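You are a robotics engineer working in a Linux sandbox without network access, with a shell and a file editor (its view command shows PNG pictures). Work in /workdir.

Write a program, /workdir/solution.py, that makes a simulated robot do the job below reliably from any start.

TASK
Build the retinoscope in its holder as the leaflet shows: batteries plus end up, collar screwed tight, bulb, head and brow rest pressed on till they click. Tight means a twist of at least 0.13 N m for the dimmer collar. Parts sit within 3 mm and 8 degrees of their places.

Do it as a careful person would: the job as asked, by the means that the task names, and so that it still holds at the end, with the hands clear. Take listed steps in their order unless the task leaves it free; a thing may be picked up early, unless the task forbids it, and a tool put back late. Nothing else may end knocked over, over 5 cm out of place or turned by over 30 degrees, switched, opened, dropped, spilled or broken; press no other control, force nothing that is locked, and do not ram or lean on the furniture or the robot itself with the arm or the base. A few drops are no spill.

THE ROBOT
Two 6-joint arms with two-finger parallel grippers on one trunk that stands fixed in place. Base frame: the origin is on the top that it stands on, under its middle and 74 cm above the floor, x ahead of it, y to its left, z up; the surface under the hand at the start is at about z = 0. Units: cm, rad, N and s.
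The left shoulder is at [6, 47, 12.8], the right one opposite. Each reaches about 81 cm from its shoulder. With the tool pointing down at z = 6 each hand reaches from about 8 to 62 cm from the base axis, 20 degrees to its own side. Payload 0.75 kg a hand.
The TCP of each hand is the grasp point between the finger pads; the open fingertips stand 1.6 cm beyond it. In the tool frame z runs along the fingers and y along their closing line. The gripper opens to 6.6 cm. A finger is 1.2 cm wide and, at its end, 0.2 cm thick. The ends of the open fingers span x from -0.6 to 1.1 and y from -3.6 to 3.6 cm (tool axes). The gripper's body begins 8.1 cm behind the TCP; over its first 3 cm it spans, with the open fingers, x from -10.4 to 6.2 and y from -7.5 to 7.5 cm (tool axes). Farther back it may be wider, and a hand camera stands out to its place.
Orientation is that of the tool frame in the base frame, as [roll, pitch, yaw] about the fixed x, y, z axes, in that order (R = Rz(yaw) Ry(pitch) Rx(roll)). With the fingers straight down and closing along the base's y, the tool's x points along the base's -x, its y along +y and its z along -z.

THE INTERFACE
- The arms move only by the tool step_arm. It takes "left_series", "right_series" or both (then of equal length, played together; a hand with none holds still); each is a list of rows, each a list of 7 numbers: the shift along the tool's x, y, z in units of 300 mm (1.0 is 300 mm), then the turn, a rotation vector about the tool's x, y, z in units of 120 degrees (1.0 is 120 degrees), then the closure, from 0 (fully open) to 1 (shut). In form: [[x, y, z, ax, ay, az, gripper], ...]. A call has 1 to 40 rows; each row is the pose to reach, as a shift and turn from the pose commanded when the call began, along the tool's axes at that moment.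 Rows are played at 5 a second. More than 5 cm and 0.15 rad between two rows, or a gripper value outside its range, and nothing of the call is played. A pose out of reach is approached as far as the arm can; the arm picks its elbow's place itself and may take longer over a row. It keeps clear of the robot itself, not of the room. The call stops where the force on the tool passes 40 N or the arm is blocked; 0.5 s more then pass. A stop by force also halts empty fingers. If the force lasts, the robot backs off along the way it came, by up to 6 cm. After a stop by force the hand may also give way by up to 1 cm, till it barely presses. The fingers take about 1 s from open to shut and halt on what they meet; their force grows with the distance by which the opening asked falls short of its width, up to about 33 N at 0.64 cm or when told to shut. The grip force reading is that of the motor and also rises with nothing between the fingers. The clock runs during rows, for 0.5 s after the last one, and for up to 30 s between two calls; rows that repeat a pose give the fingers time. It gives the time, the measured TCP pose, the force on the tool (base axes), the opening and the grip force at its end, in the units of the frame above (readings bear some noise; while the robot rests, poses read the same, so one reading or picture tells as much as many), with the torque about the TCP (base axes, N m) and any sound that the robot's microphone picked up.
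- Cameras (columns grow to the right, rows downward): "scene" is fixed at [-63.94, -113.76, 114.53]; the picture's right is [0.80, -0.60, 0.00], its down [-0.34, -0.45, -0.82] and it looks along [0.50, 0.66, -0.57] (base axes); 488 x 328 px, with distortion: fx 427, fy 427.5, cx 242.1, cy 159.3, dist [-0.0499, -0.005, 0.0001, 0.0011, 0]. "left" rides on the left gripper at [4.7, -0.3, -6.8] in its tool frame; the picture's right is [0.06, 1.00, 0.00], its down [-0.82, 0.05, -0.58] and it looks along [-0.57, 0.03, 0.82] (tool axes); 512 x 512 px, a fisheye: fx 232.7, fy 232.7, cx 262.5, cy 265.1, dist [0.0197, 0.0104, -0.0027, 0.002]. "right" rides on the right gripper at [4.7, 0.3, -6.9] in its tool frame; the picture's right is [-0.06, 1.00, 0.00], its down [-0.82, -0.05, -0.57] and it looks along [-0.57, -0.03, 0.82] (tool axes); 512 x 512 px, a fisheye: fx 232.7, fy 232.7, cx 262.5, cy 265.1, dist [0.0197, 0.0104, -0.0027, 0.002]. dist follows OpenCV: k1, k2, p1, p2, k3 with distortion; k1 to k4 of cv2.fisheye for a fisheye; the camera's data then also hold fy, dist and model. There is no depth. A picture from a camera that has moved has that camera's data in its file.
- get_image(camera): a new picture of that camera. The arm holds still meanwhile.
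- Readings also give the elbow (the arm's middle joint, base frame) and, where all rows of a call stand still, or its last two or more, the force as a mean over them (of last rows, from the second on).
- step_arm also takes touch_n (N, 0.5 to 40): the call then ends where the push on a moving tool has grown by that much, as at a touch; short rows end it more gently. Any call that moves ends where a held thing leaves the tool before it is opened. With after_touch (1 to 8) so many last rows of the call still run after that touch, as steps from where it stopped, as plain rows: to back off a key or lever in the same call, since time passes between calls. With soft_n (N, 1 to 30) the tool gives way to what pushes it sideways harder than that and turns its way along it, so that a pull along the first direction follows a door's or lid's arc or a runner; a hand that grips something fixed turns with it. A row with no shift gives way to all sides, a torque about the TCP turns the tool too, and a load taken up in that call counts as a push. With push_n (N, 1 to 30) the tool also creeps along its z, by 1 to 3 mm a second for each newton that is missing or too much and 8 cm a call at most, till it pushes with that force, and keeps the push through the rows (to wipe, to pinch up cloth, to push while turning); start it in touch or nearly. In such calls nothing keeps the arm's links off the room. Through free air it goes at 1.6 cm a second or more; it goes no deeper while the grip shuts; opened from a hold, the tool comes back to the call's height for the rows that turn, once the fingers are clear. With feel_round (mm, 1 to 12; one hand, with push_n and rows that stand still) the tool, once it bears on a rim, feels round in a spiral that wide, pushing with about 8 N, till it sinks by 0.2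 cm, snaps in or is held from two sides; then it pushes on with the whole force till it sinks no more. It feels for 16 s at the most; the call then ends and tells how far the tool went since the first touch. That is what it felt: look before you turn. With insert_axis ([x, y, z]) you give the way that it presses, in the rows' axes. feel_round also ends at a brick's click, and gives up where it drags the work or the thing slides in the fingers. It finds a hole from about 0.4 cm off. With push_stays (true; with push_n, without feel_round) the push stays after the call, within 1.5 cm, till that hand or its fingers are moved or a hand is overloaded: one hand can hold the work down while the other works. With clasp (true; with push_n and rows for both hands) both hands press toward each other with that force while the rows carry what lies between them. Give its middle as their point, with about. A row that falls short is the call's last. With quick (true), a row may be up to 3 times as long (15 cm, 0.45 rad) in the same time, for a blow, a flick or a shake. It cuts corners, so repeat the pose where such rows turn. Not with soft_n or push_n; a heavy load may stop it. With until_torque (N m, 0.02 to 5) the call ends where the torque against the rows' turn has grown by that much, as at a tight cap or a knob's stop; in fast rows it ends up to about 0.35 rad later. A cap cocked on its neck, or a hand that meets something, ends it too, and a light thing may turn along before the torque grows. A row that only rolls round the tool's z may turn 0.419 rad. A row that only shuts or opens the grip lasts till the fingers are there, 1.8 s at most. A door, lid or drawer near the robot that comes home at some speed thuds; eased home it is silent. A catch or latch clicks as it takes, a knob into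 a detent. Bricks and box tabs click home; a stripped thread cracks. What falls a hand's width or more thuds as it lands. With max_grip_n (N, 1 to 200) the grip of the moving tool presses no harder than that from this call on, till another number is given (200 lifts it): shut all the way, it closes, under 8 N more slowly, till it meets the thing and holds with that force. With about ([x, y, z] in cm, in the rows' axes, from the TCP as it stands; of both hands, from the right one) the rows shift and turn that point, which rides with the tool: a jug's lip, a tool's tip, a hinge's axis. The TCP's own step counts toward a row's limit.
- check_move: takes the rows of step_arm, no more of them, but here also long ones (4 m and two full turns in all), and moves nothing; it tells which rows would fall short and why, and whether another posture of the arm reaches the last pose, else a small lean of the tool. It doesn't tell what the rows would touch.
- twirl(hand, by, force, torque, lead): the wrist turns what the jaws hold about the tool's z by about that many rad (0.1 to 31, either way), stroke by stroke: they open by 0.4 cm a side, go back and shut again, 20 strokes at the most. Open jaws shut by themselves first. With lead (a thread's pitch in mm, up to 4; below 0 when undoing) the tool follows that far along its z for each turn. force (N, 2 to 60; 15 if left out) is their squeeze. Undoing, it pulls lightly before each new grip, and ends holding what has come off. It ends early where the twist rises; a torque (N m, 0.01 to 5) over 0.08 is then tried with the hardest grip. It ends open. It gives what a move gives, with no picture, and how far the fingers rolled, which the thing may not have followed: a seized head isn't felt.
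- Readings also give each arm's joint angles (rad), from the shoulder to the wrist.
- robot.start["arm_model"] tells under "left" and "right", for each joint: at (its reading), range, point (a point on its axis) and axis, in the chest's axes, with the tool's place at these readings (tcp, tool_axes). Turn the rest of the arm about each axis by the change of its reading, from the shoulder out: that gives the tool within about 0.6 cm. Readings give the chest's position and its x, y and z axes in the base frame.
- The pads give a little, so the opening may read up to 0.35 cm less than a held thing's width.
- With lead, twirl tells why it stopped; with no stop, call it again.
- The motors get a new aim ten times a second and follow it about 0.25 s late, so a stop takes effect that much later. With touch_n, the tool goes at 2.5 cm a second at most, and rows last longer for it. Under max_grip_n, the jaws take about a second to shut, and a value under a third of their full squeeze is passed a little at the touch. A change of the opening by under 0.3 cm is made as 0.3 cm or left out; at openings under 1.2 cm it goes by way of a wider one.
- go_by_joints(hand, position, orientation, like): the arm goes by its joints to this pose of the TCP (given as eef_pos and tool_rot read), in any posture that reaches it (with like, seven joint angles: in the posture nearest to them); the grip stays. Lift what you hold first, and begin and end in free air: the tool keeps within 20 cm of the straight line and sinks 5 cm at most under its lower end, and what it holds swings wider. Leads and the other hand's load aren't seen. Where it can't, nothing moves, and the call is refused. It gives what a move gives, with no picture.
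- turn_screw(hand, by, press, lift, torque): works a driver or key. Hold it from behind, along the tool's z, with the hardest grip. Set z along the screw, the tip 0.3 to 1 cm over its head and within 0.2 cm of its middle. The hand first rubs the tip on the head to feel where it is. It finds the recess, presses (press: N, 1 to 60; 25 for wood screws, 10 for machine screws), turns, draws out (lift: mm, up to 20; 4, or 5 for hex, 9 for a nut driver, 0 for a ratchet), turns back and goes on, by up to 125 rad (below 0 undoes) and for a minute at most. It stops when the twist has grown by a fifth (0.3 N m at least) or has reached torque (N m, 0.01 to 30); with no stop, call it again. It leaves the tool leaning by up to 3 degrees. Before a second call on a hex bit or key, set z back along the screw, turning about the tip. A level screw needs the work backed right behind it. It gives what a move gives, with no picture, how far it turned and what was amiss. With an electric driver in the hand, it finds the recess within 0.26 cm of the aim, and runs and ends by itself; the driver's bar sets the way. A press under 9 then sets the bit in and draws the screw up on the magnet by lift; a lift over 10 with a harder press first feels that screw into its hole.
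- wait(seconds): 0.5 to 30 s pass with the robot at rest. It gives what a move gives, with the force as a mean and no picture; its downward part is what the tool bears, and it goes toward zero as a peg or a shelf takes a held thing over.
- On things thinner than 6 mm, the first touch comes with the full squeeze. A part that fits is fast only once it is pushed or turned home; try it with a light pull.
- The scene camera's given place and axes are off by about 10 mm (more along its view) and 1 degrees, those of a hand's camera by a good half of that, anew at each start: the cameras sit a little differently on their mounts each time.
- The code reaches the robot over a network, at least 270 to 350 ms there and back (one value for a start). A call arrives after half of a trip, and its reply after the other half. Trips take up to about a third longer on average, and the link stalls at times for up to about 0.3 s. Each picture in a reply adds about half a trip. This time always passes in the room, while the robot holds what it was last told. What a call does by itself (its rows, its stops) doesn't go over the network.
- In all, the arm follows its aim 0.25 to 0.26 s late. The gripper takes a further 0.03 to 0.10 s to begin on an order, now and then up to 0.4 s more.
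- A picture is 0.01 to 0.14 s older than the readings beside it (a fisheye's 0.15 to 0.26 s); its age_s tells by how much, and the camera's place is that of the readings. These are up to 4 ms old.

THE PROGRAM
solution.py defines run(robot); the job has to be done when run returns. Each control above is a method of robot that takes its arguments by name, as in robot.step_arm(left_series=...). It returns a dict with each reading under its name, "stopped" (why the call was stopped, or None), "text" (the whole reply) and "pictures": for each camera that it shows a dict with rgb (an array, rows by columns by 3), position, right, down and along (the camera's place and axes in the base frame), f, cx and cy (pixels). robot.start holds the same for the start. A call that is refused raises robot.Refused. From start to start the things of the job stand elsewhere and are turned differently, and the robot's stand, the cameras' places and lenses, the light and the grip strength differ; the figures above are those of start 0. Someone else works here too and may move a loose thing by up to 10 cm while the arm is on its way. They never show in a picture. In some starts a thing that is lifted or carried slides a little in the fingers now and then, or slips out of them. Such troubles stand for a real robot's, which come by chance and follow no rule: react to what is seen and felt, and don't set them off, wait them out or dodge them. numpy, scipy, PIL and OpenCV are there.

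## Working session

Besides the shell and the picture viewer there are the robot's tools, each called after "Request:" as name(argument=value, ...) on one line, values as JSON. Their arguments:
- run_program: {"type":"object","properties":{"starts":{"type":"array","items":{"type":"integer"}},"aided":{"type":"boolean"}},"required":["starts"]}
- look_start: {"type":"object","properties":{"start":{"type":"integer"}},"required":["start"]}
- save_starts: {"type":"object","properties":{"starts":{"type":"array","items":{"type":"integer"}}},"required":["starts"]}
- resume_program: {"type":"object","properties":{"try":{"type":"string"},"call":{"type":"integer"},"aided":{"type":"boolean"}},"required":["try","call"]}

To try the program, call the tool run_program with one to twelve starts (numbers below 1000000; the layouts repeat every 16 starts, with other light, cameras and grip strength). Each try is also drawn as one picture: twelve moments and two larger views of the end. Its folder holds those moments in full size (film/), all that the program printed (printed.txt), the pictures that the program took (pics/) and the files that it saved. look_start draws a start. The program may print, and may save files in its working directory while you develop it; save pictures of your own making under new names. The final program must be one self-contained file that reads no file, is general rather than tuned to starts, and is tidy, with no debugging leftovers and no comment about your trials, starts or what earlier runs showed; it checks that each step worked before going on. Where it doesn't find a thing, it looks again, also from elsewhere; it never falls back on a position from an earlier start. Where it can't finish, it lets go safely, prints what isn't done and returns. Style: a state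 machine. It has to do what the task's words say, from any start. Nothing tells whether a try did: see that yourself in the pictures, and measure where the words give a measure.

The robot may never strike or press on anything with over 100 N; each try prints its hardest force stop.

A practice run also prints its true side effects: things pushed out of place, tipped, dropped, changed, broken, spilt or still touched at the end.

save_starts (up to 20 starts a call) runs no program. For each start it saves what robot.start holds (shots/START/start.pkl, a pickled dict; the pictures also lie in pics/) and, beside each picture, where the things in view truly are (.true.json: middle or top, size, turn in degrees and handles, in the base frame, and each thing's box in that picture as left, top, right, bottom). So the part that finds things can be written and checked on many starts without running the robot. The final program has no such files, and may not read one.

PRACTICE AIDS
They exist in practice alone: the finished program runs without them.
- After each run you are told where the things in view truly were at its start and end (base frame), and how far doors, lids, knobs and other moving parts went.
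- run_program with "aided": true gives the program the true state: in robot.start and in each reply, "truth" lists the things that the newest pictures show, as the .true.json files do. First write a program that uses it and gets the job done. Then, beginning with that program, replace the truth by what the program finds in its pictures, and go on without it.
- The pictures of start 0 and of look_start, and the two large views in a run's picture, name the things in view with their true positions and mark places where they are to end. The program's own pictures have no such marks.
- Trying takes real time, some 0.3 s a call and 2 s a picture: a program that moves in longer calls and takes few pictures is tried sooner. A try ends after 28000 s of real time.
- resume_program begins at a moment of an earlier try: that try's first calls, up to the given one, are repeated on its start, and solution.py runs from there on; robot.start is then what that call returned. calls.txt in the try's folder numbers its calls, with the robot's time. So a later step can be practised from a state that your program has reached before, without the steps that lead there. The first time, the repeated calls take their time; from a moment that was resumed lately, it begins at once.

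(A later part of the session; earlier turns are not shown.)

```bash
cd /workdir; cat src/d_hand.py src/e_plan.py
```

```text
# ---------------------------------------------------------------- arms

UPPER, FORE, HAND, OPEN = np.array([6.0, 0, 30]), 30.0, 19.97, 6.6
CROOK = np.arctan2(UPPER[0], UPPER[2])
GIVE = np.array([13, 6.3, 5.3, 27, 11, 0]) * 1e-3       # rad that a joint trails for each N m
DRAG = np.array([[0.07, 0.9, 0.85, 0.06, 0.17, 0],      # N m of friction, turning forward and back
                 [0.07, 1.8, 1.1, 0.06, 0.17, 0]])
FLAWS = np.r_[[0.03] * 6, 0.3, 0.25, 0.15, [0.005] * 3, [0.1] * 3, [0.004] * 3, 0.002, 0.005, 0.015, 0.015]


def dearth(value, least, ample):
    """A cost that is 0 where value is ample, 1 where it is the least allowed, and endless below that."""
    return np.where(value < least, np.inf, np.maximum((ample - value) / (ample - least), 0) ** 2)


def nudged(T, motion):
    return pose(T[:3, 3] + motion[:3], turn(motion[3:]) @ T[:3, :3])


class Hand:
    """One arm: its kinematics, the learnt errors of its readings, and what it holds."""

    def __init__(self, robot, name):
        self.robot, self.name = robot, name
        model = robot.start['arm_model'][name]
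        joints = [0, 1, 3, 4, 5, 6]
        self.shoulder = np.array(model['point'][1]) + robot.start['chest position']
        self.signs = np.ones(6) if name == 'right' else np.array([-1, 1, 1, -1, 1, -1.0])
        self.limits = np.array(model['range'])[joints]
        self.flaws, self.doubt = np.zeros(len(FLAWS)), np.diag(FLAWS ** 2)
        self.closure, self.load, self.hold, self.clicks = 0.0, None, None, 0
        self.shunned = []       # poses at which something went wrong
        self.note(robot.start)
        self.nominal = inv(self.reading) @ View(robot.start['pictures'][name]).read
        self.mount, self.hues = self.nominal, 0

    def note(self, reply):
        """Take in the readings of a reply."""
        def value(key):
            return np.array(reply[f'{self.name}_{key}'], float)
        self.reading = pose(value('eef_pos'), Rotation.from_euler('xyz', value('tool_rot')).as_matrix())
        self.q = value('joint angles')[[0, 1, 3, 4, 5, 6]] * self.signs
        self.width, self.torque = float(value('gripper_width')), value('ft_torque')
        self.force = value('mean force' if f'{self.name}_mean force' in reply else 'contact_force')
        self.update()

    def update(self):
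        self.T = self.true(self.reading, self.q)
        if self.load:
            self.load.T = self.T @ self.hold

    def chain(self, q):
        """The joints' axes, a point on each, and the tool's pose."""
        A = turn(EZ * q[0])
        B, C = A @ turn(EY * q[1]), A @ turn(EY * (q[1] + q[2]))
        D = C @ turn(EZ * q[3])
        E = D @ turn(EY * q[4])
        elbow = self.shoulder + B @ UPPER
        wrist = elbow + FORE * C[:, 2]
        return (np.array([EZ, A[:, 1], A[:, 1], C[:, 2], D[:, 1], E[:, 2]]),
                np.array([self.shoulder, self.shoulder, elbow, wrist, wrist, wrist]),
                pose(wrist + HAND * E[:, 2], E @ turn(EZ * q[5])))

    def jacobian(self, q):
        axes, points, T = self.chain(q)
        return np.c_[cross(axes, T[:3, 3] - points), axes].T

    def solve(self, T):
        """The joint angles for poses as read, with the wrist bent forward; out of reach the elbow is straight."""
        w = T[..., :3, 3] - HAND * T[..., :3, 2] - self.shoulder
        upper, span = np.linalg.norm(UPPER), np.linalg.norm(w, axis=-1)
        bend = np.arccos(np.clip((span ** 2 - upper ** 2 - FORE ** 2) / (2 * upper * FORE), -1, 1))
        rise = np.arccos(w[..., 2] / span) - np.arctan2(FORE * np.sin(bend), upper + FORE * np.cos(bend))
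        waist = np.arctan2(w[..., 1], w[..., 0])
        x, y, z = np.moveaxis(T[..., :3, :3], -2, 0)
        c, s = np.cos(waist)[..., None], np.sin(waist)[..., None]
        x, y = c * x + s * y, c * y - s * x
        c, s = np.cos(rise + bend)[..., None], np.sin(rise + bend)[..., None]
        x, z = c * x - s * z, c * z + s * x
        return np.stack([waist, rise - CROOK, bend + CROOK, np.arctan2(y[..., 2], x[..., 2]),
                         np.arccos(np.clip(z[..., 2], -1, 1)), np.arctan2(z[..., 1], -z[..., 0])], -1)

    def strain(self, T):
        """How awkward poses are: near the end of the reach, a straight wrist, a joint's stop or an earlier mishap."""
        q = self.solve(T) - self.flaws[:6]
        room = np.minimum(q - self.limits[:, 0], self.limits[:, 1] - q).min(-1)
        unlike = [(((T - other) * [2, 2, 2, 0.2]) ** 2).sum((-1, -2)) for other in self.shunned]
        return dearth(q[..., 2] - CROOK, 0.3, 0.65) + dearth(q[..., 4], 0.3, 0.65) + dearth(room, 0.12, 0.4) \
            + dearth(-abs(q[..., 3]), -2.3, -1.5) + 3 * np.exp(-np.array(unlike) / 2).sum(0)

    def flaw_basis(self, q):
        """How each kind of error in the arm shifts and turns the tool."""
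        axes, points, T = self.chain(q)
        p, R, none = T[:3, 3], T[:3, :3], np.zeros((3, 3))
        J = np.c_[cross(axes, p - points), axes].T
        centres = np.array([(points[1] + points[2]) / 2, (points[2] + points[3]) / 2, points[3] + R @ [-1, 0, 6]])
        sag = [0.08 * cross(-EZ, axes[j]) @ (centres[min(j, 3) - 1:] - points[j]).sum(0) for j in (1, 2, 3, 4)]
        return np.block([[J[:3], R, none, np.eye(3), cross(np.eye(3), p - self.shoulder).T, J[:3, 1:5] * sag],
                         [J[3:], none, R, none, np.eye(3), J[3:, 1:5] * sag]])

    def true(self, reading, q):
        return nudged(reading, self.flaw_basis(q) @ self.flaws)

    def joints(self, T):
        """The joint angles that truly bring the tool to T."""
        q = self.solve(T)
        for _ in range(3):
            q = self.solve(nudged(T, -self.flaw_basis(q) @ self.flaws))
        return q

    def lag(self):
        """How far each joint's aim is ahead of it, from the motors' torques."""
        axes, points, _ = self.chain(self.q)
        torques = np.r_[cross(axes[:3], points[3] - points[:3]) @ self.force / 100, axes[3:] @ self.torque]
        return -GIVE * torques

    def rows(self, path, ahead=True):
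        """Rows that lead the joints along a path, each aim ahead of its joint by what friction takes."""
        start = self.solve(self.reading)
        lag, trail, rows = self.lag(), start.copy(), []
        aim = nudged(self.reading, self.jacobian(start) @ lag)
        for q in path:
            if ahead:
                lag = np.where(q > trail + 0.0015, np.maximum(lag, GIVE * DRAG[0]), lag)
                lag = np.where(q < trail - 0.0015, np.minimum(lag, -GIVE * DRAG[1]), lag)
                trail = np.clip(trail, q - 0.0015, q + 0.0015)
            D = inv(aim) @ nudged(self.chain(q)[2], self.jacobian(q) @ lag)
            rows.append(np.r_[D[:3, 3] / 30, turn_vector(D[:3, :3]) / np.radians(120), self.closure].tolist())
        return rows

    def call(self, rows, **options):
        reply = self.robot.step_arm(**{self.name + '_series': rows}, **options)
        self.note(reply)
        heard = str(reply.get('heard'))
        self.clicks += heard.count('snap') + heard.count('click') - heard.count('pop')
        return reply

    def follow(self, path, rest=2, ahead=True, **options):
        """Go along a path of joint angles, and rest for some rows."""
        path = list(path) + [path[-1]] * rest
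        while True:
            reply, path = self.call(self.rows(path[:40], ahead), **options), path[40:]
            if reply['stopped'] or not path:
                return reply

    def line(self, T, step=2.0):
        """The joint angles along a straight move."""
        length, twist = gap(self.T, T)
        count = int(max(length / step, twist / (2.5 * step))) + 1
        return [self.joints(blend(self.T, T, (k + 1) / count)) for k in range(count)]

    def sweep(self, q0, q1, step=2.8):
        """The joint angles along a move by the joints, easing in and out."""
        poses = [self.chain(q0 + (q1 - q0) * s)[2] for s in np.linspace(0, 1, 9)]
        rate = max(max(d / step, a / (2.2 * step)) for d, a in map(gap, poses, poses[1:])) * 8
        count = int(max(rate, abs(q1 - q0).max() / 0.15)) + 1
        shares = np.cumsum([0.5] + [1] * (count - 1) + [0.5]) / count
        return [q0 + (q1 - q0) * s for s in shares]

    def move(self, T, step=2.0, **options):
        return self.follow(self.line(T, step), **options)

    def glide(self, T, step=0.25, **options):
        """Go on the way the hand was going, so that friction stays as it is and the move comes out exact."""
        return self.move(T, step, ahead=False, **options)

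    def approach(self, T, back, point, within=0.07):
        """Come to T against the direction back, till that point of the tool is on the line of approach."""
        for start in (1.9, 1.5, 1.5, 1.5):
            self.move(shifted(T, (start + 0.7) * back), 0.9, rest=0)
            for share in (start, 0.9, 0.4, 0):
                self.glide(shifted(T, share * back), 0.3, rest=1)
            if np.linalg.norm(cross(carry(self.T, point) - carry(T, point), back)) < within:
                break
            within += 0.015

    def bear(self, T, point, force, rows=3):
        """Aim for T, and so much farther as makes that point of the tool push down harder by force."""
        J, q = self.jacobian(self.q), self.solve(self.reading)
        torques = J.T @ np.r_[-EZ, cross(self.T[:3, :3] @ point, -EZ)] * force / 100
        change = GIVE * torques + self.joints(T) - self.joints(self.T)
        return self.follow([q + change * (k + 1) / rows for k in range(rows)], ahead=False)

    def relax(self, share=1.0):
        """Bring the aim that share of the way back to where the tool is, so that it presses less or not at all."""
        q, lag = self.solve(self.reading), self.lag()
        self.follow([q - lag * share * k / 4 for k in range(1, 5)], ahead=False)

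    def wiggle(self, T, point, degrees):
        """Bearing down lightly, slide that point of the tool to where T has it, twisting to and fro about it."""
        T = shifted(T, (carry(self.T, point) - carry(T, point)) * EZ)
        path = [turned(blend(self.T, T, min(k / 4, 1)), about(EZ, degrees * np.sin(k * np.pi / 4)), carry(T, point))
                for k in range(1, 13)]
        self.follow([self.joints(P) for P in path], rest=1, ahead=False, push_n=2, insert_axis=(-self.T[2, :3]).tolist())

    def roll(self, by, step, **options):
        shares = np.minimum(np.arange(1, abs(by) / step + 3) * step / abs(by), 1)
        return self.call([[0] * 5 + [by * share / np.radians(120), self.closure] for share in shares], **options)

    def grip(self, width, force=200, rest=1):
        if width < OPEN or self.width < OPEN - 0.2:
            self.closure = float(np.clip(1 - width / OPEN, 0, 1))
            self.call([[0] * 6 + [self.closure]] * (1 + rest), max_grip_n=force)

    def picture(self):
        return self.robot.get_image(camera=self.name)['pictures'][self.name]

    def view(self, picture):
        view = View(picture, self.hues)
        self.reading, self.hues = view.read @ inv(self.nominal), view.hues
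        self.update()
        view.T, view.blockers = self.T @ self.mount, fingers_at(self.T, self.width)
        view.hand, view.tool, view.basis = self, self.T, self.flaw_basis(self.q)
        return view


# ---------------------------------------------------------------- planning

# Where pads may bear on a part: from and to along its axis, and its width across y and x (one for a round place).
GRIPS = {'handle': [(5.0, 10.8, (3.2,))], 'battery': [(2.0, 4.8, (2.6,))], 'sleeve': [(0.0, 3.0, (2.8,))],
         'collar': [(1.5, 3.0, (1.7,)), (0.0, 1.2, (3.84,))], 'bulb': [(1.0, 2.4, (1.16,))],
         'head': [(3.0, 6.8, (2.45, 3.0))], 'brow rest': [(0.7, 1.7, (1.4, 4.4))]}
LENGTHS = {'battery': 5.0, 'sleeve': 3.0, 'brow rest': 1.8}     # of the parts that may be taken end to end when they lie
# How a part may be put down to be taken anew, as turns about its x and y, and the risk that it then falls or rolls.
STANCES = {'handle': [(0, 0, 0), (0, 90, 4)], 'battery': [(0, 0, 0), (90, 0, 1.5)], 'sleeve': [(0, 0, 0), (90, 0, 1.5)],
           'collar': [(0, 0, 0), (120, 0, 2)], 'bulb': [(90, 0, 0)], 'brow rest': [(90, 0, 0), (-90, 0, 0), (0, 0, 4)],
           'head': [(92, 0, 0), (-90, 0, 0), (0, 90, 0), (0, -90, 0), (0, 0, 3)]}
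STAGES = [(28, -3), (29, -14), (30, 8), (27, -25), (8, -4), (29, 18), (16, -32), (10, 18)]
HOVER, REGRASP, STUCK = 6.0, 2.5, 60.0

FINGER_SKIN = np.vstack([FINGERS[1][0].skin(0.55), FINGERS[1][1].skin(1.3)])
BULK_SKIN = np.vstack([s.skin(spacing) for s, spacing in zip(PALM + [LENS_BLOCK], (1.7, 2.4, 1.7, 1.3))])
TIP_SKIN = FINGER_SKIN[FINGER_SKIN[:, 2] > -0.5]
BULK_CORNERS = np.vstack([s.corners for s in PALM + [LENS_BLOCK]])
HAND_CORNERS = np.vstack([BULK_CORNERS, block((0,), (-5, 5), (-4, 1))])


def finger_points(widths, points=FINGER_SKIN):
    right = points + np.asarray(widths, float)[:, None, None] * EY / 2
    return np.concatenate([right, right * [1, -1, 1]], 1)


def raised(poses, height):
    poses = poses.copy()
    poses[..., 2, 3] += height
    return poses


def room_for(points, bodies, within=3.0):
    """For each set of points, how far it stays from the table and the bodies."""
    flat = points.reshape(-1, 3)
    return np.min([flat[:, 2]] + [b.distance(flat, within) for b in bodies], axis=0).reshape(points.shape[:-1]).min(-1)


def above_table(tools, widths):
    tips = spread(tools, finger_points(widths, FINGER_TIP[:4]))
    return (tips[..., 2].min(-1) > 0.05) & (spread(tools, BULK_CORNERS)[..., 2].min(-1) > 0.6)


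def arm_points(hand, q):
    """Points along the middle of the upper arm and the forearm."""
    _, (shoulder, _, elbow, wrist, _, _), _ = hand.chain(q)
    s = np.linspace(0, 1, 9)[:, None]
    return np.vstack([shoulder + s * (elbow - shoulder), elbow + s * (wrist - elbow)])


def own_room(tools, arms):
    """How far the hand stays from the middle of its forearm; the thicker upper arm counts as nearer."""
    def least(points, line):
        return np.linalg.norm(spread(tools, points)[..., None, :] - line[..., None, :, :], axis=-1).min((-1, -2))
    return np.minimum(least(PALM[2].corners, arms[..., 9:, :]), least(HAND_CORNERS, arms[..., :9, :]) - 2.4)


def resting(kind, R, x, y, floor=0.0):
    """The part turned by R, with its middle over x, y, standing on floor."""
    body = Body(kind)
    middle = R @ body.middle
    return pose([x - middle[0], y - middle[1], floor - (body.corners @ R[2]).min()], R)


def grasps(kind, T):
    """Tool poses in the part's frame that pinch it from above as it is at T, with their widths and costs."""
    upright = abs(T[2, 2]) > 0.9 and kind != 'brow rest'
    level = heading_of(T[2]) if abs(T[2, 2]) < 0.998 else 0.0
    poses, spans, costs = [np.zeros((0, 4, 4))], [], []
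    for low, high, widths in GRIPS[kind]:
        heights = np.r_[np.linspace(high - 0.2, max(low + 0.3, high - 2.1), 4), [low + 0.8] * (high - low > 5)]
        depths = (0.3, 0.75, 1.1) if upright else (0.3, 0.7, 1.0, 1.15, 1.28, 1.4)
        height, depth = (a.reshape(-1, 1) for a in np.meshgrid(heights, depths))
        line = np.arange(low, high, 0.05)[:, None] * EZ
        for k, heading in enumerate(level + np.arange(0, 360, 15) if len(widths) == 1 else (0, 90, 180, 270)):
            for lean in range(-180, 180, 10 if upright else 5):
                R = tool_axes(heading, lean)
                if abs(T[2, :3] @ R[:, 1]) < (0.15 if len(widths) == 1 else 0.4) and T[2, :3] @ R[:, 2] < -0.62:
                    places = height * EZ - 0.33 * R[:, 0] - depth * R[:, 2]
                    x, _, z = np.moveaxis((line - places[:, None]) @ R, -1, 0)
                    contact = 0.05 * ((z < 1.55) & (z > -1.0) & (abs(x - 0.33) < 0.48 + 0.25 * (1.6 - z))).sum(1)
                    poses.append(np.array([pose(p, R) for p in places]))
                    spans += [widths[k % len(widths)]] * len(places)
                    costs += list(1.5 * dearth(contact, 0.5, 1.9) + 0.2 * depth[:, 0])
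    if kind in LENGTHS and abs(T[2, 2]) < 0.35:
        for side, lean, depth in itertools.product((1, -1), range(-50, 51, 10), (0.3, 0.7, 1.0, 1.15)):
            down = about(EZ, level + lean) @ -EX
            R = np.c_[cross(side * EZ, down), side * EZ, down]
            poses.append([pose(LENGTHS[kind] / 2 * EZ - 0.33 * R[:, 0] - depth * down, R)])
            spans, costs = spans + [LENGTHS[kind]], costs + [2 + 0.2 * depth]
    keep = np.isfinite(costs)
    return np.concatenate(poses)[keep], np.array(spans)[keep], np.array(costs)[keep]


class Leg:
    """One carry of a part by one hand: the grasps and goals that there are, and the best of them."""

    def __init__(self, hand, part, start, choices, goals, entry, others, tight):
        self.hand, self.part, self.start, self.goals, self.others = hand, part, start, goals, others
        self.final, self.held = entry > 0, hand.load is part and start is part.T
        self.play, self.least = (0.6, -0.08) if tight else (1.3, 0.05)
        poses, widths, costs = choices
        if not self.held:
            picks = start @ poses
            costs = costs + hand.strain(picks) + hand.strain(raised(picks, 4)) / 2 + 1.5 * (1 + picks[:, 2, 2])
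            keep = np.isfinite(costs + hand.strain(picks @ pose([0, 0, -HOVER]))) & above_table(picks, widths)
            poses, widths, costs = poses[keep], widths[keep], costs[keep]
        self.poses, self.widths = poses, widths
        places = goals @ poses[:, None]
        self.costs = costs[:, None] + hand.strain(places) + hand.strain(raised(places, entry + 2.5)) / 2
        self.costs += 4 * (1 + places[..., 2, 2]) + 1.5 * self.final * dearth(-places[..., 2, 0], -1.1, 0.3)
        self.costs[(abs(places[..., 2, 1]) > 0.2) | (places[..., 2, 2] > -0.3)] = np.inf
        self.cost = self.costs.min(initial=np.inf)

    def ends(self, grasps, goals):
        return np.concatenate([self.start @ self.poses[grasps], self.goals[goals] @ self.poses[grasps]])

    def tip_cost(self, grasps, goals):
        """What it costs that the fingertips come close to the part's own steps or to other things."""
        widths, tools = self.widths[grasps], self.ends(grasps, goals)
        own = spread(self.poses[grasps], finger_points(widths + 0.5, TIP_SKIN))
        own = Body(self.part.kind, pose()).distance(own.reshape(-1, 3), 0.3).reshape(len(grasps), -1).min(1)
        points = np.concatenate([finger_points(widths + play, TIP_SKIN) for play in (0, self.play)], 1)
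        room = room_for(spread(tools, np.tile(points, (2, 1, 1))), self.others, 0.3).reshape(2, -1)
        return dearth(own, 0.1, 0.24) + dearth(room[0], self.least, 0.3), dearth(room[1], self.least, 0.3)

    def hand_cost(self, grasps, goals):
        """What it costs that the rest of the hand and the arm come close to things, at the two ends and near them."""
        costs = []
        for tool, backs in zip(self.ends(grasps, goals), ((1.5, 3.5, HOVER), ())):
            fingers, arm = finger_points(self.widths[grasps] + self.play)[0], arm_points(self.hand, self.hand.solve(tool))
            way = np.array([raised(tool, 1.5), raised(tool, 4)] + [tool @ pose([0, 0, -back]) for back in backs])
            costs.append(dearth(room_for(carry(tool, fingers[fingers[:, 2] < -0.5]), self.others, 0.6), self.least + 0.1, 0.6)
                         + dearth(room_for(carry(tool, BULK_SKIN), self.others, 1.6), 0.6, 1.6)
                         + dearth(room_for(spread(way, np.vstack([fingers, BULK_SKIN])), self.others, 0.6).min(), self.least, 0.6)
                         + dearth(min(own_room(tool, arm), room_for(arm[3:], self.others, 7)), 4, 6))
        return costs

    def choose(self, bound):
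        """Try the cheapest grasps against the things around, till the best one is known or costs more than bound."""
        picked, placed = np.zeros(len(self.costs), int), np.zeros(self.costs.shape, int)
        for _ in range(120):
            if not self.cost < bound:
                break
            goals = self.costs.argmin(1)
            best = self.costs[np.arange(len(goals)), goals]
            order = np.argsort(best)[:(best < bound).sum()]
            level = placed[order, goals[order]]
            if level[0] == 2:
                self.grasp, self.width, self.goal = self.poses[order[0]], self.widths[order[0]], self.goals[goals[order[0]]]
                return self.cost
            batch, test = (order[:1], self.hand_cost) if level[0] else (order[level == 0][:250], self.tip_cost)
            at_start, at_goal = test(batch, goals[batch])
            at_start = np.where(self.held, 0, at_start)
            self.costs[batch] += np.where(picked[batch] <= level[0], at_start, 0)[:, None]
            self.costs[batch, goals[batch]] += at_goal
            picked[batch], placed[batch, goals[batch]] = np.maximum(picked[batch], level[0] + 1), level[0] + 1
            if level[0] and not np.isfinite(at_start):
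                self.costs[(abs(self.poses - self.poses[batch]).max((1, 2)) < 0.5)
                           & (abs(self.poses - self.poses[batch])[:, :3, :3].max((1, 2)) < 0.01)] = np.inf
            elif not level[0]:
                self.costs[batch[np.isinf(at_goal)]] = np.inf
                self.costs[batch] += np.where(placed[batch] == 0, at_goal[:, None], 0)
                placed[batch] = np.maximum(placed[batch], 1)
            self.cost = self.costs.min()
        return np.inf


def cheapest(legs, bound=STUCK):
    best = None
    for leg in sorted(legs, key=lambda leg: leg.cost):
        if leg.choose(bound) < bound:
            best, bound = leg, leg.cost
    return best


def stagings(part, others, hands):
    """Sets of poses in which the part could be put down on the bare table, with the risk of that."""
    def effort(spot):
        return sum(np.linalg.norm(hand.shoulder[:2] - spot) for hand in hands) / len(hands)

    stances = [(about(EX, rx) @ about(EY, ry), risk) for rx, ry, risk in STANCES[part.kind]]
    for R, risk in stances + [(part.T[:3, :3], 15)]:
        extent = np.linalg.norm(((part.corners - part.middle) @ R.T)[:, :2], axis=1).max()
        spots = [spot for spot in STAGES if min(b.distance(np.array([[*spot, 0.5]]), 9)[0] for b in others) > extent + 2]
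        yaws = [0] if R[2, 2] > 0.999 and FOLDS.get(part.kind) != 1 else range(0, 360, 30)
        for (x, y), yaw in itertools.product(spots[:2] + sorted(spots[2:], key=effort)[:1], yaws):
            yield twins(part.kind, resting(part.kind, about(EZ, yaw) @ R, x, y), keyed=False), risk


def plan(hands, part, goals, entry, others, direct=True, tight=False):
    """The next leg on the part's way to one of the goals: direct, or to the table for a better grasp."""
    takers = [h for h in hands if h.load is part]
    if takers:
        choices = inv(takers[0].hold)[None], np.array([takers[0].width + 0.15]), np.zeros(1)
    else:
        takers, choices = hands, grasps(part.kind, part.T)
    best = cheapest([Leg(h, part, part.T, choices, goals, entry, others, tight) for h in takers if direct])
    bound = best.cost if best else np.inf
    if bound < REGRASP + 1.5:
        return best
    options, known = [], {}
    for stage, risk in stagings(part, others, takers):
        firsts = [Leg(h, part, part.T, choices, stage, 0, others, tight) for h in takers]
        if np.isfinite(min(leg.cost for leg in firsts)):
            attitude = tuple(stage[0][2, :3].round(2))
            if attitude not in known:
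                known[attitude] = grasps(part.kind, stage[0])
            seconds = [Leg(h, part, stage[0], known[attitude], goals, entry, others, False) for h in hands]
            stuck = STUCK + angle(stage[0][:3, 2], EZ)
            least = risk + min(leg.cost for leg in firsts) / 2 + min(stuck, *(leg.cost for leg in seconds))
            options.append((least, len(options), risk, firsts, seconds, stuck))
    tried = 0
    for least, _, risk, firsts, seconds, stuck in sorted(options):
        if least + REGRASP > bound or bound < STUCK and tried > 5 or tried > 20:
            break
        first = cheapest(firsts)
        if first:
            second, tried = cheapest(seconds), tried + 1
            total = REGRASP + risk + first.cost / 2 + (second.cost if second else stuck)
            if total < bound:
                best, bound, first.then = first, total, second
    return best or (None if tight else plan(hands, part, goals, entry, others, direct, True))
```

```bash
cd /workdir; cat exp/lab4.py; cat dev/ff.sh dev/tr.sh dev/ed.py; cat dev/ti.py; cat dev/view.py
```

```text
import pickle, time, traceback
np.set_printoptions(linewidth=200, suppress=True, precision=2)
NAMES={'handle':'pe handle','battery':'battery','sleeve':'sleeve','collar':'collar','bulb':'bulb','head':'head','brow rest':'brow'}
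def V(a,n=2): return '['+' '.join('%.*f'%(n,x) for x in a)+']'
def said(r):
    t=r['text'].split('truth')[0]
    t=' | '.join(l for l in t.split('\n') if l and not l.startswith(('left_','right_','chest','clock','left joints','right joints','stops so')))
    return t.replace('; the commanded pose is now the measured one','').replace(' tool went since the first touch',' went').replace('stopped in row','stop').replace('it sank and bears again, or is held from two sides','sank')
class Spy:
    def __init__(s,robot): s.r=robot; s.start=robot.start; s.Refused=robot.Refused; s.truth={}; s.pics=[]; s.tell(robot.start); s.clock=0; s.last=None; s.prev=None; s.n=0
    def tell(s,r):
        T=r.get('truth') or []
        for n in {o['name'] for o in T}: s.truth[n]=[o for o in T if o['name']==n]
    def __getattr__(s,n):
        def f(**k):
            try: r=getattr(s.r,n)(**k)
            except s.Refused as e:
                print('REFUSED',e,[np.array(v[:2]).round(3) for a,v in k.items() if a.endswith('series')],s.prev,''.join(traceback.format_stack()[-6:-1])); raise
            s.tell(r); s.clock=r.get('clock',s.clock); s.n+=1
            if n=='get_image': s.last=r.get('truth')
            else:
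                s.prev={a:b for a,b in r.items() if a.startswith(('left_','right_'))}
                if said(r): print('      ~%.0f'%s.clock,{a:b for a,b in k.items() if not a.endswith('series') and a!='insert_axis'} or '',said(r)[:200])
            return r
        return f
    def versus(s,b):
        O=[o for o in s.last or [] if NAMES.get(b.kind,b.kind) in o['name']]; me='%s %s y%d t%.0f'%(b.kind,V(b.centre,1),heading_of(b.T[:3,0]),angle(b.axis,EZ))
        if not O: return me
        o=min(O,key=lambda o:np.linalg.norm(b.centre-o['centre'])); return me+' /y%d t%d err %s'%(o['yaw'],o['tilt'],V(b.centre-o['centre']-s.gauge))
    gauge=0
def legtext(l):
    P=l.part.T@l.grasp; Q=l.goal@l.grasp; f=lambda T:'%d/%d'%(heading_of(cross(T[:3,1],EZ)),np.degrees(np.arctan2(-T[2,0],-T[2,2])))
    return '%s %s->%s w%.1f c%.1f %s'%(l.hand.name[0],f(P),f(Q),l.width,l.cost,'final' if l.final else 'stage t%d %s'%(angle(l.goal[:3,2],EZ),V(l.goal[:2,3],0)))+' tight'*(l.play<1)
class Lab(Job):
    tag=''
    def shoot(s,h):
        v=super().shoot(h)
        v.rec=dict(v.picture,tag=s.tag,hand=h.name,tool=h.reading.copy(),q=h.q.copy(),width=h.width,truth=s.robot.last,force=h.force,mount=h.mount,T=v.T.copy(),scene=[(b.kind,b.T.copy()) for b in s.scene],clock=s.robot.clock,flaws=h.flaws.copy(),load=s.scene.index(h.load) if h.load in s.scene else None)
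        v.rec['before']=(v.rec['T'],v.rec['scene']); s.robot.pics.append(v.rec); s.views=getattr(s,'views',[])[-1:]+[v]
        return v
    def keep(s,views):
        for v in views: v.rec['T']=v.T.copy(); v.rec['mount']=v.hand.mount; v.rec['scene']=[(b.kind,b.T.copy()) for b in s.scene]; v.rec['target']=s.scene.index(s.part) if s.part in s.scene else None
    def look(s,h,bodies=(),*a,**k):
        shown=[h.load]*bool(h.load)+list(bodies); before=[b.T.copy() for b in shown]; t0=h.T
        v=super().look(h,bodies,*a,**k); s.keep([v])
        print('  #%d %s arm %.2f/%.1f marks'%(len(s.robot.pics)-1,h.name[0],*gap(t0,h.T)),V([share_of(b,[v]) for b in s.marks]),'w%.2f'%h.width)
        for b,T in list(zip(shown,before))[:2]: print('     mv %.2f/%.1f'%(np.linalg.norm(b.centre-carry(T,b.middle)),gap(T,b.T)[1]),'sup %d %.2f'%support([g for g in v.edges if g.body is b]),s.robot.versus(b))
        return v
    def look_at_stack(s,*a,**k):
        v=super().look_at_stack(*a,**k); print('     height %.2f rise %.2f'%(s.height(),s.part.T[2,3]-s.height())); return v
    def find_marks(s,W):
        try: super().find_marks(W)
        finally: s.keep(W)
        o=s.robot.truth.get('handle holder')
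        if o: s.robot.gauge=s.holder.centre-o[0]['centre']
        print('  marks',*[V(b.centre,1)+' y%d'%heading_of(b.T[:3,0]) for b in s.marks],'gauge',s.robot.gauge)
    def find_parts(s,W,kinds):
        super().find_parts(W,kinds); s.keep(W); print('  parts',*['%s %s t%d %.2f |'%(b.kind,V(b.centre,1),angle(b.axis,EZ),b.share) for b in s.loose])
    def inspect(s,part):
        r=super().inspect(part); s.keep(s.views); print('  found %.2f %.2f'%(part.share,part.fill) if r else '  not found',s.robot.versus(part)); return r
    def refit(s,part,v):
        T=part.T; r=super().refit(part,v); s.keep([v]); print('     refit %.2f/%.1f'%gap(T,part.T),'%.2f'%r,s.robot.versus(part)); return r
    def route(s,h,q):
        t=time.time(); p=super().route(h,q); t=time.time()-t
        if t>2.5: print('  route %.0fs n%d'%(t,len(p)),V(s.rooms(h,p)[1].min(1),1))
        return p
    def missing(s,W,parts):
        r=super().missing(W,parts); low=[b for b in parts if b.seen[1]<0.2 and b.seen[0]>0.5 or b in r]
        if low: print('  weak',*['%s %d %.2f%s'%(b.kind,*b.seen,' GONE'*(b in r)) for b in low])
        return r
    def choose_leg(s):
        l=super().choose_leg(); print('  leg',legtext(l)); return l
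    def find_mounted(s,part,W):
        r=super().find_mounted(part,W); s.keep(W); print('  mounted %.2f z%.2f aside %.2f'%(r,s.height(),np.linalg.norm(part.T[:2,3]-s.holder.T[:2,3])),s.robot.versus(part)); return r
    def battery_shows(s,W):
        r=super().battery_shows(W); print('  battery light',V(s.light,0),r); return r
    def sticks_out(s,b,W):
        r=super().sticks_out(b,W); print('  sticks out %.2f'%s.fills.max()); return r
    def setback(s,why,state):
        print('!! SETBACK',end=' '); return super().setback(why,state)
def state(name):
    def f(s):
        s.tag=name+' '+s.kind; print('== %s t%.0f call %d'%(s.tag,s.robot.clock,s.robot.n)); return getattr(Job,name)(s)
    setattr(Lab,name,f)
for n in 'search locate pick carry set_down insert withdraw check screw press recover'.split(): state(n)
def traced(name,text):
    base=getattr(Hand,name)
    def f(h,*a,**k):
        r=base(h,*a,**k); t=text(h,*a,**k)
        if t: print('    ',name,t)
        return r
    setattr(Hand,name,f)
base_approach,base_glide=Hand.approach,Hand.glide
def off(h,T,p): return '%s %.1f'%(V(carry(h.T,p)-carry(T,p)),gap(h.T,T)[1])
traced('approach',lambda h,T,back,point,*a:off(h,T,point))
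traced('glide',lambda h,T,step=0.25,**k:'' if 'rest' in k else off(h,T,np.zeros(3))+' F'+V(h.force,0))
traced('wiggle',lambda h,T,point,deg:V((carry(h.T,point)-carry(T,point)*[1,1,0]))+' F%.0f w%.2f'%(h.force[2],h.width))
traced('bear',lambda h,T,point,force,**k:V(carry(h.T,point))+' F'+V(h.force,0)+' M'+V(h.torque)+' w%.2f'%h.width)
traced('roll',lambda h,by,step,**k:'%.2f %s q%.2f M%.2f w%.2f'%(by,V(h.T[:3,3]),h.q[5],h.torque[2],h.width) if by>0 else '')
def run(robot):
    s=Lab(Spy(robot))
    try: s.work(); s.leave(); print('END t%.0f'%s.robot.clock)
    except Exception as e: print('CRASH',traceback.format_exc()[-1500:])
    finally:
        pickle.dump(s.robot.pics,open('pics.pkl','wb')); print(' '*3000)
#!/bin/bash
export OMP_NUM_THREADS=1 OPENBLAS_NUM_THREADS=1
(timeout 570 python3 -u dev/fake.py $1 > tmp/f1.txt 2>&1 & timeout 570 python3 -u dev/fake.py $2 > tmp/f2.txt 2>&1; wait)
for f in tmp/f1.txt tmp/f2.txt; do grep -E "^==|SETBACK|FAULT|END|done|built" $f | sed -E 's/^== ([a-z_]*) ([a-z]{2}).*/\1.\2/; s/ *FAULT/F/; s/!! SETBACK [a-z ]*:/!!/' | tr '\n' ' ' | cut -c1-2000; echo; grep -A30 Traceback $f | tail -7 | cut -c1-200; done
#!/bin/bash
# tr.sh RUN: state traces
for d in runs/$1_start*; do echo -n "${d#runs/}: "; grep -E "^==|SETBACK|CRASH|REFUSED|END|done|built|heard|wiggle" $d/printed.txt | sed -E 's/^== ([a-z_]{3})[a-z_]* ([a-z]{2}).*/\1.\2/; s/!! SETBACK [a-z ]*:(.*)/[!\1]/; s/.*heard: *([a-z]*).*/<\1>/; s/ *wiggle.*/~/' | tr '\n' ' ' | sed -E 's/loc\.(..) pic\... car\... ins\... /\U\1 /g; s/loc\.(..) pic\... car\... set\... /\U\1\E-stage /g; s/che\.../chk/g; s/~ ~/~~/g; s/~ ~/~~/g' | cut -c1-${2:-900}; echo; done
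def sub(f,old,new,cnt=1):
    f='/workdir/'+f; s=open(f).read(); assert old in s,(f,old); open(f,'w').write(s.replace(old,new,cnt))
def between(f,a,b,new):
    f='/workdir/'+f; s=open(f).read(); i=s.index(a); j=s.index(b,i); open(f,'w').write(s[:i]+new+s[j:])
"""ti.py RUN kind i j ..: replay an inspection and list the tried poses"""
from td import *
P=load(sys.argv[1]); kind=sys.argv[2]
for i in map(int,sys.argv[3:]):
    B=[Body(*b) for b in P[i]['scene']]; b=B.pop(P[i]['target']); V=views(P,[i-1,i]); S=Search(kind,[Evidence(v,B) for v in V],B); r=S.best(b.centre)
    o=tru(P[i],NAMES[kind]); print(i,'truth',o['centre'],o['yaw'],o['tilt'])
    for t in sorted(S.tried,key=lambda t:-t.merit)[:5]: print('   ',t.centre.round(2),t.axis.round(2),'found %.0f share %.2f fill %.2f merit %.1f'%(t.found,t.share,t.fill,t.merit))
"""view.py RUN idx [half] [size] [ncols] [before]: pictures with the believed scene drawn in"""
from common import *
exec(source('abc'))
P=load(sys.argv[1]); idx=eval(sys.argv[2]); a=sys.argv[3:]+['']*5; half=int(a[0] or 150); size=int(a[1] or 400); n=int(a[2] or 4); ims=[]
for i in idx:
    p=P[i]; v=View(p); T,scene=p['before'] if a[3]=='b' else (p['T'],p['scene']); v.T=T; c=eval(a[4] or '(258,215)')
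    im=overlay(v,[],c,half,size)
    if a[3]!='n': wire(im,v,[Body(k,T) for k,T in scene if k not in('mast','leaflet','backdrop','board') and v.faces(Body(k,T))],c,half,size)
    cv2.putText(im,f"{i} {p['tag']}",(4,14),0,0.5,(0,0,255),1,cv2.LINE_AA); ims.append(im)
cv2.imwrite('tmp/m.png',grid(ims,min(n,len(ims))))
```

```bash
cd /workdir; cat dev/fake.py; cat runs/028_start8/printed.txt | cut -c1-170 | head -70
```

```text
"""fake.py N [fault=kind@state..]: crude offline stand-in robot, to catch crashes in the state machine"""
from common import *
import copy
exec(source('abcdefg')+open('/workdir/exp/lab4.py').read())
mid=SPANS.mean(2); mid[PAINT['table']]=0; mid[PAINT['room']]=[0.3,0.1,-0.1]; mid[PAINT['chrome'],0]=-0.4
RGB=np.exp(np.c_[mid[:,1],0*mid[:,0],mid[:,2]]); RGB=np.clip(RGB/RGB.mean(1,keepdims=True)*162*np.exp(mid[:,:1])-12,0,255)
class Fake:
    class Refused(Exception): pass
    def __init__(s,n,faults):
        s.start=pickle.load(open('/workdir/shots/%d/start.pkl'%n,'rb')); s.state={k:v for k,v in s.start.items() if k.startswith(('left','right'))}
        s.B=[Body(k,T) for k,T in pickle.load(open('/workdir/tmp/lay%d.pkl'%n,'rb'))]; s.holder=s.B[1]; s.faults=faults; s.clock=0; s.inside=[]; s.strokes=0; s.rng=np.random.default_rng(n)
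        s.H={h:Hand(s,h) for h in('left','right')}
        for h in s.H.values(): h.T=h.reading; h.push=0
    def fault(s,name,b):
        k=name+':'+b.kind.split()[0]
        if k in s.faults: s.faults.remove(k); print('      FAULT',k); return True
    def truth(s):
        N=dict(NAMES,holder='handle holder',board='board'); return [dict(name=N[b.kind],centre=b.centre.round(2).tolist(),yaw=heading_of(b.T[:3,0]),tilt=angle(b.axis,EZ)) for b in s.B]
    def fall(s,b,away=0):
        if b.kind=='sleeve' and b.axis[2]<-0.9: b.T=b.T@UPENDED
        if not away and np.linalg.norm(b.T[:2,3]-s.holder.T[:2,3])<0.5 and b.axis[2]>0.9:
            z=SEATS[b.kind][0]
            if b.kind=='battery': z=6.7 if any(x.kind=='battery' for x in s.inside) else 1.7; s.inside.append(b)
            if b.kind in CLICKS and not getattr(b,'snapped',0): z+=0.15
            if s.fault('jam',b): z=SEATS[b.kind][1]-0.1; b in s.inside and s.inside.remove(b)
            b.T=pose([*s.holder.T[:2,3],z],swing(b.axis,EZ)@b.T[:3,:3]); return
        if away:
            R=about(EZ,s.rng.uniform(0,360))@attitudes(b.kind)[1]; b.T=resting(b.kind,R,28+s.rng.uniform(-2,2),s.rng.uniform(-14,-4)); return
        b.T=shifted(b.T,-clearance(b.kind,b.T,s.B[:2])*EZ)
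    def step_arm(s,**k):
        name='left' if 'left_series' in k else 'right'; h=s.H[name]; rows=np.array(k[name+'_series']); assert 1<=len(rows)<=40 and np.isfinite(rows).all()
        P=[pose()]+[pose(r[:3]*30,turn(r[3:6]*np.radians(120))) for r in rows]; stopped=heard=None; mz=0
        for A,B in zip(P,P[1:]):
            d,a=gap(A,B); roll=abs(rows[:,:5]).max()<1e-9
            if d>5 or np.radians(a)>(0.419 if roll else 0.15): raise s.Refused('row too long %.1f %.1f'%(d,a))
        T=h.T@P[-1]; s.clock+=0.8+len(rows)/5; load=h.load; top=s.job.part if s.job.tag.startswith('press') else load
        if 'until_torque' in k:
            s.strokes+=1
            if s.strokes>2: stopped='torque'; T=h.T
        elif roll and s.strokes>2 and h.load: mz=0.3
        stack=top and np.linalg.norm(T[:2,3]-s.holder.T[:2,3])<4 and 'push_home' in [f.name for f in traceback.extract_stack()]
        if stack:
            h.push+=1; T=h.T; b=[b for b in s.B if b.kind==top.kind][0]
            if h.push*4>(20 if top.kind=='bulb' else 28) and not getattr(b,'snapped',0) and 'bear' in [f.name for f in traceback.extract_stack()]:
                heard='snap'; b.snapped=1; b.T=pose([*s.holder.T[:2,3],SEATS[b.kind][0]],b.T[:3,:3])
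                if load: h.hold=inv(T)@b.T
        else: h.push=0
        if load and s.job.tag.startswith('insert') and not stack:
            z=(T@h.hold)[2,3]-0.8*('push_n' in k); home,rim,_=SEATS[load.kind]
            if load.kind=='sleeve' and load.axis[2]<-0.9: h.hold=h.hold@UPENDED; z=(T@h.hold)[2,3]-0.8*('push_n' in k)
            if not hasattr(load,'block'): load.block=32 if s.fault('block',load) else 2
            load.block-='push_n' in k
            T=shifted(T,(max(z,rim if load.block>0 else home+0.15*(load.kind in CLICKS))-(T@h.hold)[2,3])*EZ)
        h.T=T; want=(1-rows[-1,6])*OPEN
        if load:
            load.T=T@h.hold
            if want>h.width+0.2: h.load=None; h.width=want; s.job.tag.startswith(('screw','press')) or s.fall(load)
            elif s.job.tag.startswith('carry') and len(rows)>4:
                if s.fault('drop',load): h.load=None; h.width=0; s.fall(load,1)
                elif s.fault('slide',load): h.hold=shifted(turned(h.hold,about(EY,14),[0.33,0,0.8]),0.3*EZ); load.T=T@h.hold
        else:
            h.width=want
            for b in s.B[2:]:
                X=carry(inv(T)@b.T,np.vstack([so.skin(0.2) for so in b.solids])) if want<0.1 and np.linalg.norm(b.centre-T[:3,3])<7 and b not in s.inside else np.zeros((0,3))
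                X=X[(abs(X[:,0]-0.33)<0.55+0.25*(1.6-X[:,2]))&(X[:,2]<1.55)&(X[:,2]>-1)&(abs(X[:,1])<3.2)]
                if len(X) and np.ptp(X[:,1])-0.12>h.width:
                    h.width=np.ptp(X[:,1])-0.12; h.load=b; h.hold=inv(T)@b.T
            if h.load and s.job.tag.startswith(('screw','press')): h.load=Body(h.load.kind,h.load.T)
            for b in s.B[2:]:
                if b.T[2,3]<6 and np.linalg.norm(b.centre-T[:3,3])<16 and b is not h.load and s.fault('move',b):
                    c=b.centre; b.T=shifted(turned(b.T,about(EZ,70),c),[28-c[0],-18-c[1],0]); s.fall(b)
        q=np.zeros(7); q[[0,1,3,4,5,6]]=h.solve(T)*h.signs
        s.state.update({name+'_'+a:b for a,b in dict(eef_pos=T[:3,3],tool_rot=Rotation.from_matrix(T[:3,:3]).as_euler('xyz'),gripper_width=h.width,ft_torque=[0,0,mz],contact_force=[0,0,min(4*h.push,38)*0.99*(stack and 'bear' in [f.name for f in traceback.extract_stack()] or 0)]).items()}); s.state[name+'_joint angles']=q
        return dict(s.state,stopped=stopped,heard=heard,text=str(stopped or heard or ''),clock=s.clock)
    def get_image(s,camera):
        h=s.H[camera]; C=h.T@h.nominal; p=dict(s.start['pictures'][camera],position=C[:3,3],right=C[:3,0],down=C[:3,1],along=C[:3,2]); v=View(p)
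        B=[b for b in s.B if b not in s.inside]+[f for g in s.H.values() for f in fingers_at(g.T,g.width)]
        if len(s.inside)==2: B.append(Body('top',pose(s.holder.T[:3,3]*[1,1,0]),[Solid(disc(1.25,12.006,12.02),'white')]))
        _,paint,_=v.cast(v.rays(np.mgrid[:512,:512].T*1.).reshape(-1,3),B)
        p['rgb']=np.clip(cv2.GaussianBlur(RGB[paint].reshape(512,512,3)**2.2,(0,0),0.8)**(1/2.2)+s.rng.normal(0,1.5,(512,512,3)),0,255).astype(np.uint8)
        return dict(pictures={camera:p},truth=s.truth(),text='')
r=Fake(int(sys.argv[1])%16,sys.argv[2:]); r.job=job=Lab(Spy(r)); job.robot.pics=type('L',(list,),{'append':lambda s,x:list.append(s,0)})()
job.work(); job.leave(); print('END',r.faults)
== search handle t0 call 0
  marks [13.8 -14.8 1.4] y-89 [20.9 6.7 1.7] y-108 gauge [-0.72  0.02 -0.02]
  parts sleeve [10.8 -8.1 2.3] t0 0.51 | battery [11.9 -28.5 1.3] t90 0.41 | battery [4.5 -23.7 3.3] t0 0.45 | head [17.6 -20.8 2.2] t91 0.59 | collar [15.8 -10.9 2.3] t0
== locate handle t50 call 24
  #8 r arm 0.07/0.1 marks [0.54 0.41] w6.59
  #9 r arm 0.17/0.5 marks [0.58 0.42] w6.59
  found 0.40 0.17 handle [28.2 -0.3 1.4] y-169 t92 /y156 t90 err [0.15 0.19 -0.17]
  weak head 4 0.19
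== pick handle t75 call 28
  leg l -113/46->177/-44 w3.2 c1.8 stage t0 [28 -3]
  #10 l arm 0.21/0.9 marks [0.47 0.01] w4.50
     refit 0.24/0.7 0.27 handle [28.4 -0.3 1.4] y-164 t92 /y156 t90 err [0.32 0.17 -0.17]
  weak head 3 0.15
     approach [-0.05 0.03 -0.02] 0.2
     glide [-0.06 -0.05 0.17] 0.3 F[-6 8 3]
== carry handle t108 call 41
  #11 l arm 0.06/0.1 marks [0.70 0.01] w3.15
     mv 0.30/6.6 sup 44 0.32 handle [28.4 -0.5 5.0] y100 t85 /y137 t90 err [0.23 -0.05 -0.37]
  leg l -113/46->177/-38 w3.3 c0.9 stage t0 [28 -3]
  #12 l arm 0.10/0.3 marks [0.31 0.01] w3.15
     mv 0.11/0.5 sup 50 0.36 handle [27.7 -3.0 8.4] y0 t0 /y-2 t4 err [0.64 0.00 -0.25]
     height 3.03 rise 0.00
== set_down handle t118 call 44
     approach [0.03 0.03 0.14] 0.3
     glide [0.15 -0.16 -0.08] 0.8 F[0 -6 5]
== locate handle t136 call 54
  #13 l arm 0.05/0.1 marks [0.52 0.01] w6.55
  #14 l arm 0.06/0.2 marks [0.54 0.02] w6.55
  not found handle [28.0 -3.0 5.4] y0 t0 /y-2 t0 err [1.02 0.38 0.02]
!! SETBACK handle: not where it was
== search handle t153 call 59
  #15 l arm 0.06/0.2 marks [0.57 0.01] w6.55
  #16 l arm 0.06/0.2 marks [0.52 0.02] w6.55
  #17 l arm 0.05/0.1 marks [0.50 0.02] w6.55
  #18 r arm 0.07/0.2 marks [0.56 0.03] w6.59
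  #19 r arm 0.07/0.1 marks [0.59 0.02] w6.59
  #20 r arm 0.10/0.1 marks [0.62 0.02] w6.59
  #21 r arm 0.05/0.2 marks [0.55 0.05] w6.59
  #22 r arm 0.10/0.2 marks [0.54 0.01] w6.59
  marks [13.8 -14.8 1.4] y-89 [24.2 12.4 1.7] y-107 gauge [-0.54  0.06 -0.02]
  parts sleeve [10.9 -8.1 2.3] t0 0.45 | battery [11.9 -28.4 1.3] t89 0.44 | battery [4.5 -23.6 3.3] t0 0.45 | head [17.6 -20.8 2.2] t91 0.54 | collar [15.8 -10.9 2.3] t0
== locate handle t197 call 76
  #23 r arm 0.08/0.1 marks [0.00 0.00] w6.59
  #24 r arm 0.14/0.1 marks [0.57 0.47] w6.59
  found 0.46 0.12 handle [13.7 -17.5 1.7] y-105 t92 /y-2 t0 err [-13.51 -14.15 -3.71]
== pick handle t230 call 80
  leg r 163/-31->-10/60 w3.2 c4.0 stage t0 [28 -3]
  #25 r arm 0.05/0.2 marks [0.63 0.40] w4.50
     refit 0.20/0.4 0.19 handle [13.8 -17.6 1.7] y-105 t92 /y-2 t0 err [-13.39 -14.28 -3.71]
     approach [0.03 -0.00 0.01] 0.1
     glide [-0.12 -0.01 0.04] 0.3 F[-1 1 4]
!! SETBACK handle: not held as it should be
== recover handle t256 call 90
== search handle t264 call 94
  #26 l arm 0.14/0.2 marks [0.17 0.47] w6.55
  #27 l arm 0.12/0.2 marks [0.22 0.45] w6.55
  #28 l arm 0.06/0.1 marks [0.18 0.43] w6.55
  #29 r arm 0.14/0.2 marks [0.30 0.52] w6.57
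  #30 r arm 0.12/0.1 marks [0.19 0.50] w6.57
  #31 r arm 0.46/0.7 marks [0.42 0.09] w6.57
  #32 r arm 0.29/0.6 marks [0.42 0.00] w6.57
  #33 r arm 0.13/0.3 marks [0.49 0.17] w6.57
  parts battery [0.6 -24.3 1.3] t90 0.51 | head [17.4 -21.2 2.1] t91 0.39 | bulb [5.4 -15.6 1.4] t89 0.46 | brow rest [9.0 -16.7 1.5] t90 0.50 | sleeve [10.8 -8.7 2.5] t1
== locate handle t311 call 113
  #34 r arm 0.16/0.6 marks [0.48 0.32] w6.57
      ~338  right hand out of reach, approached as far as the arm can: row 4 (row 4: the arm would meet the robot's body; short by 0.8 cm and 0.14 rad)
!! SETBACK handle: the right hand did not get to its place
== recover handle t338 call 116
== search handle t344 call 119
  #35 l arm 0.10/0.1 marks [0.13 0.52] w6.55
```

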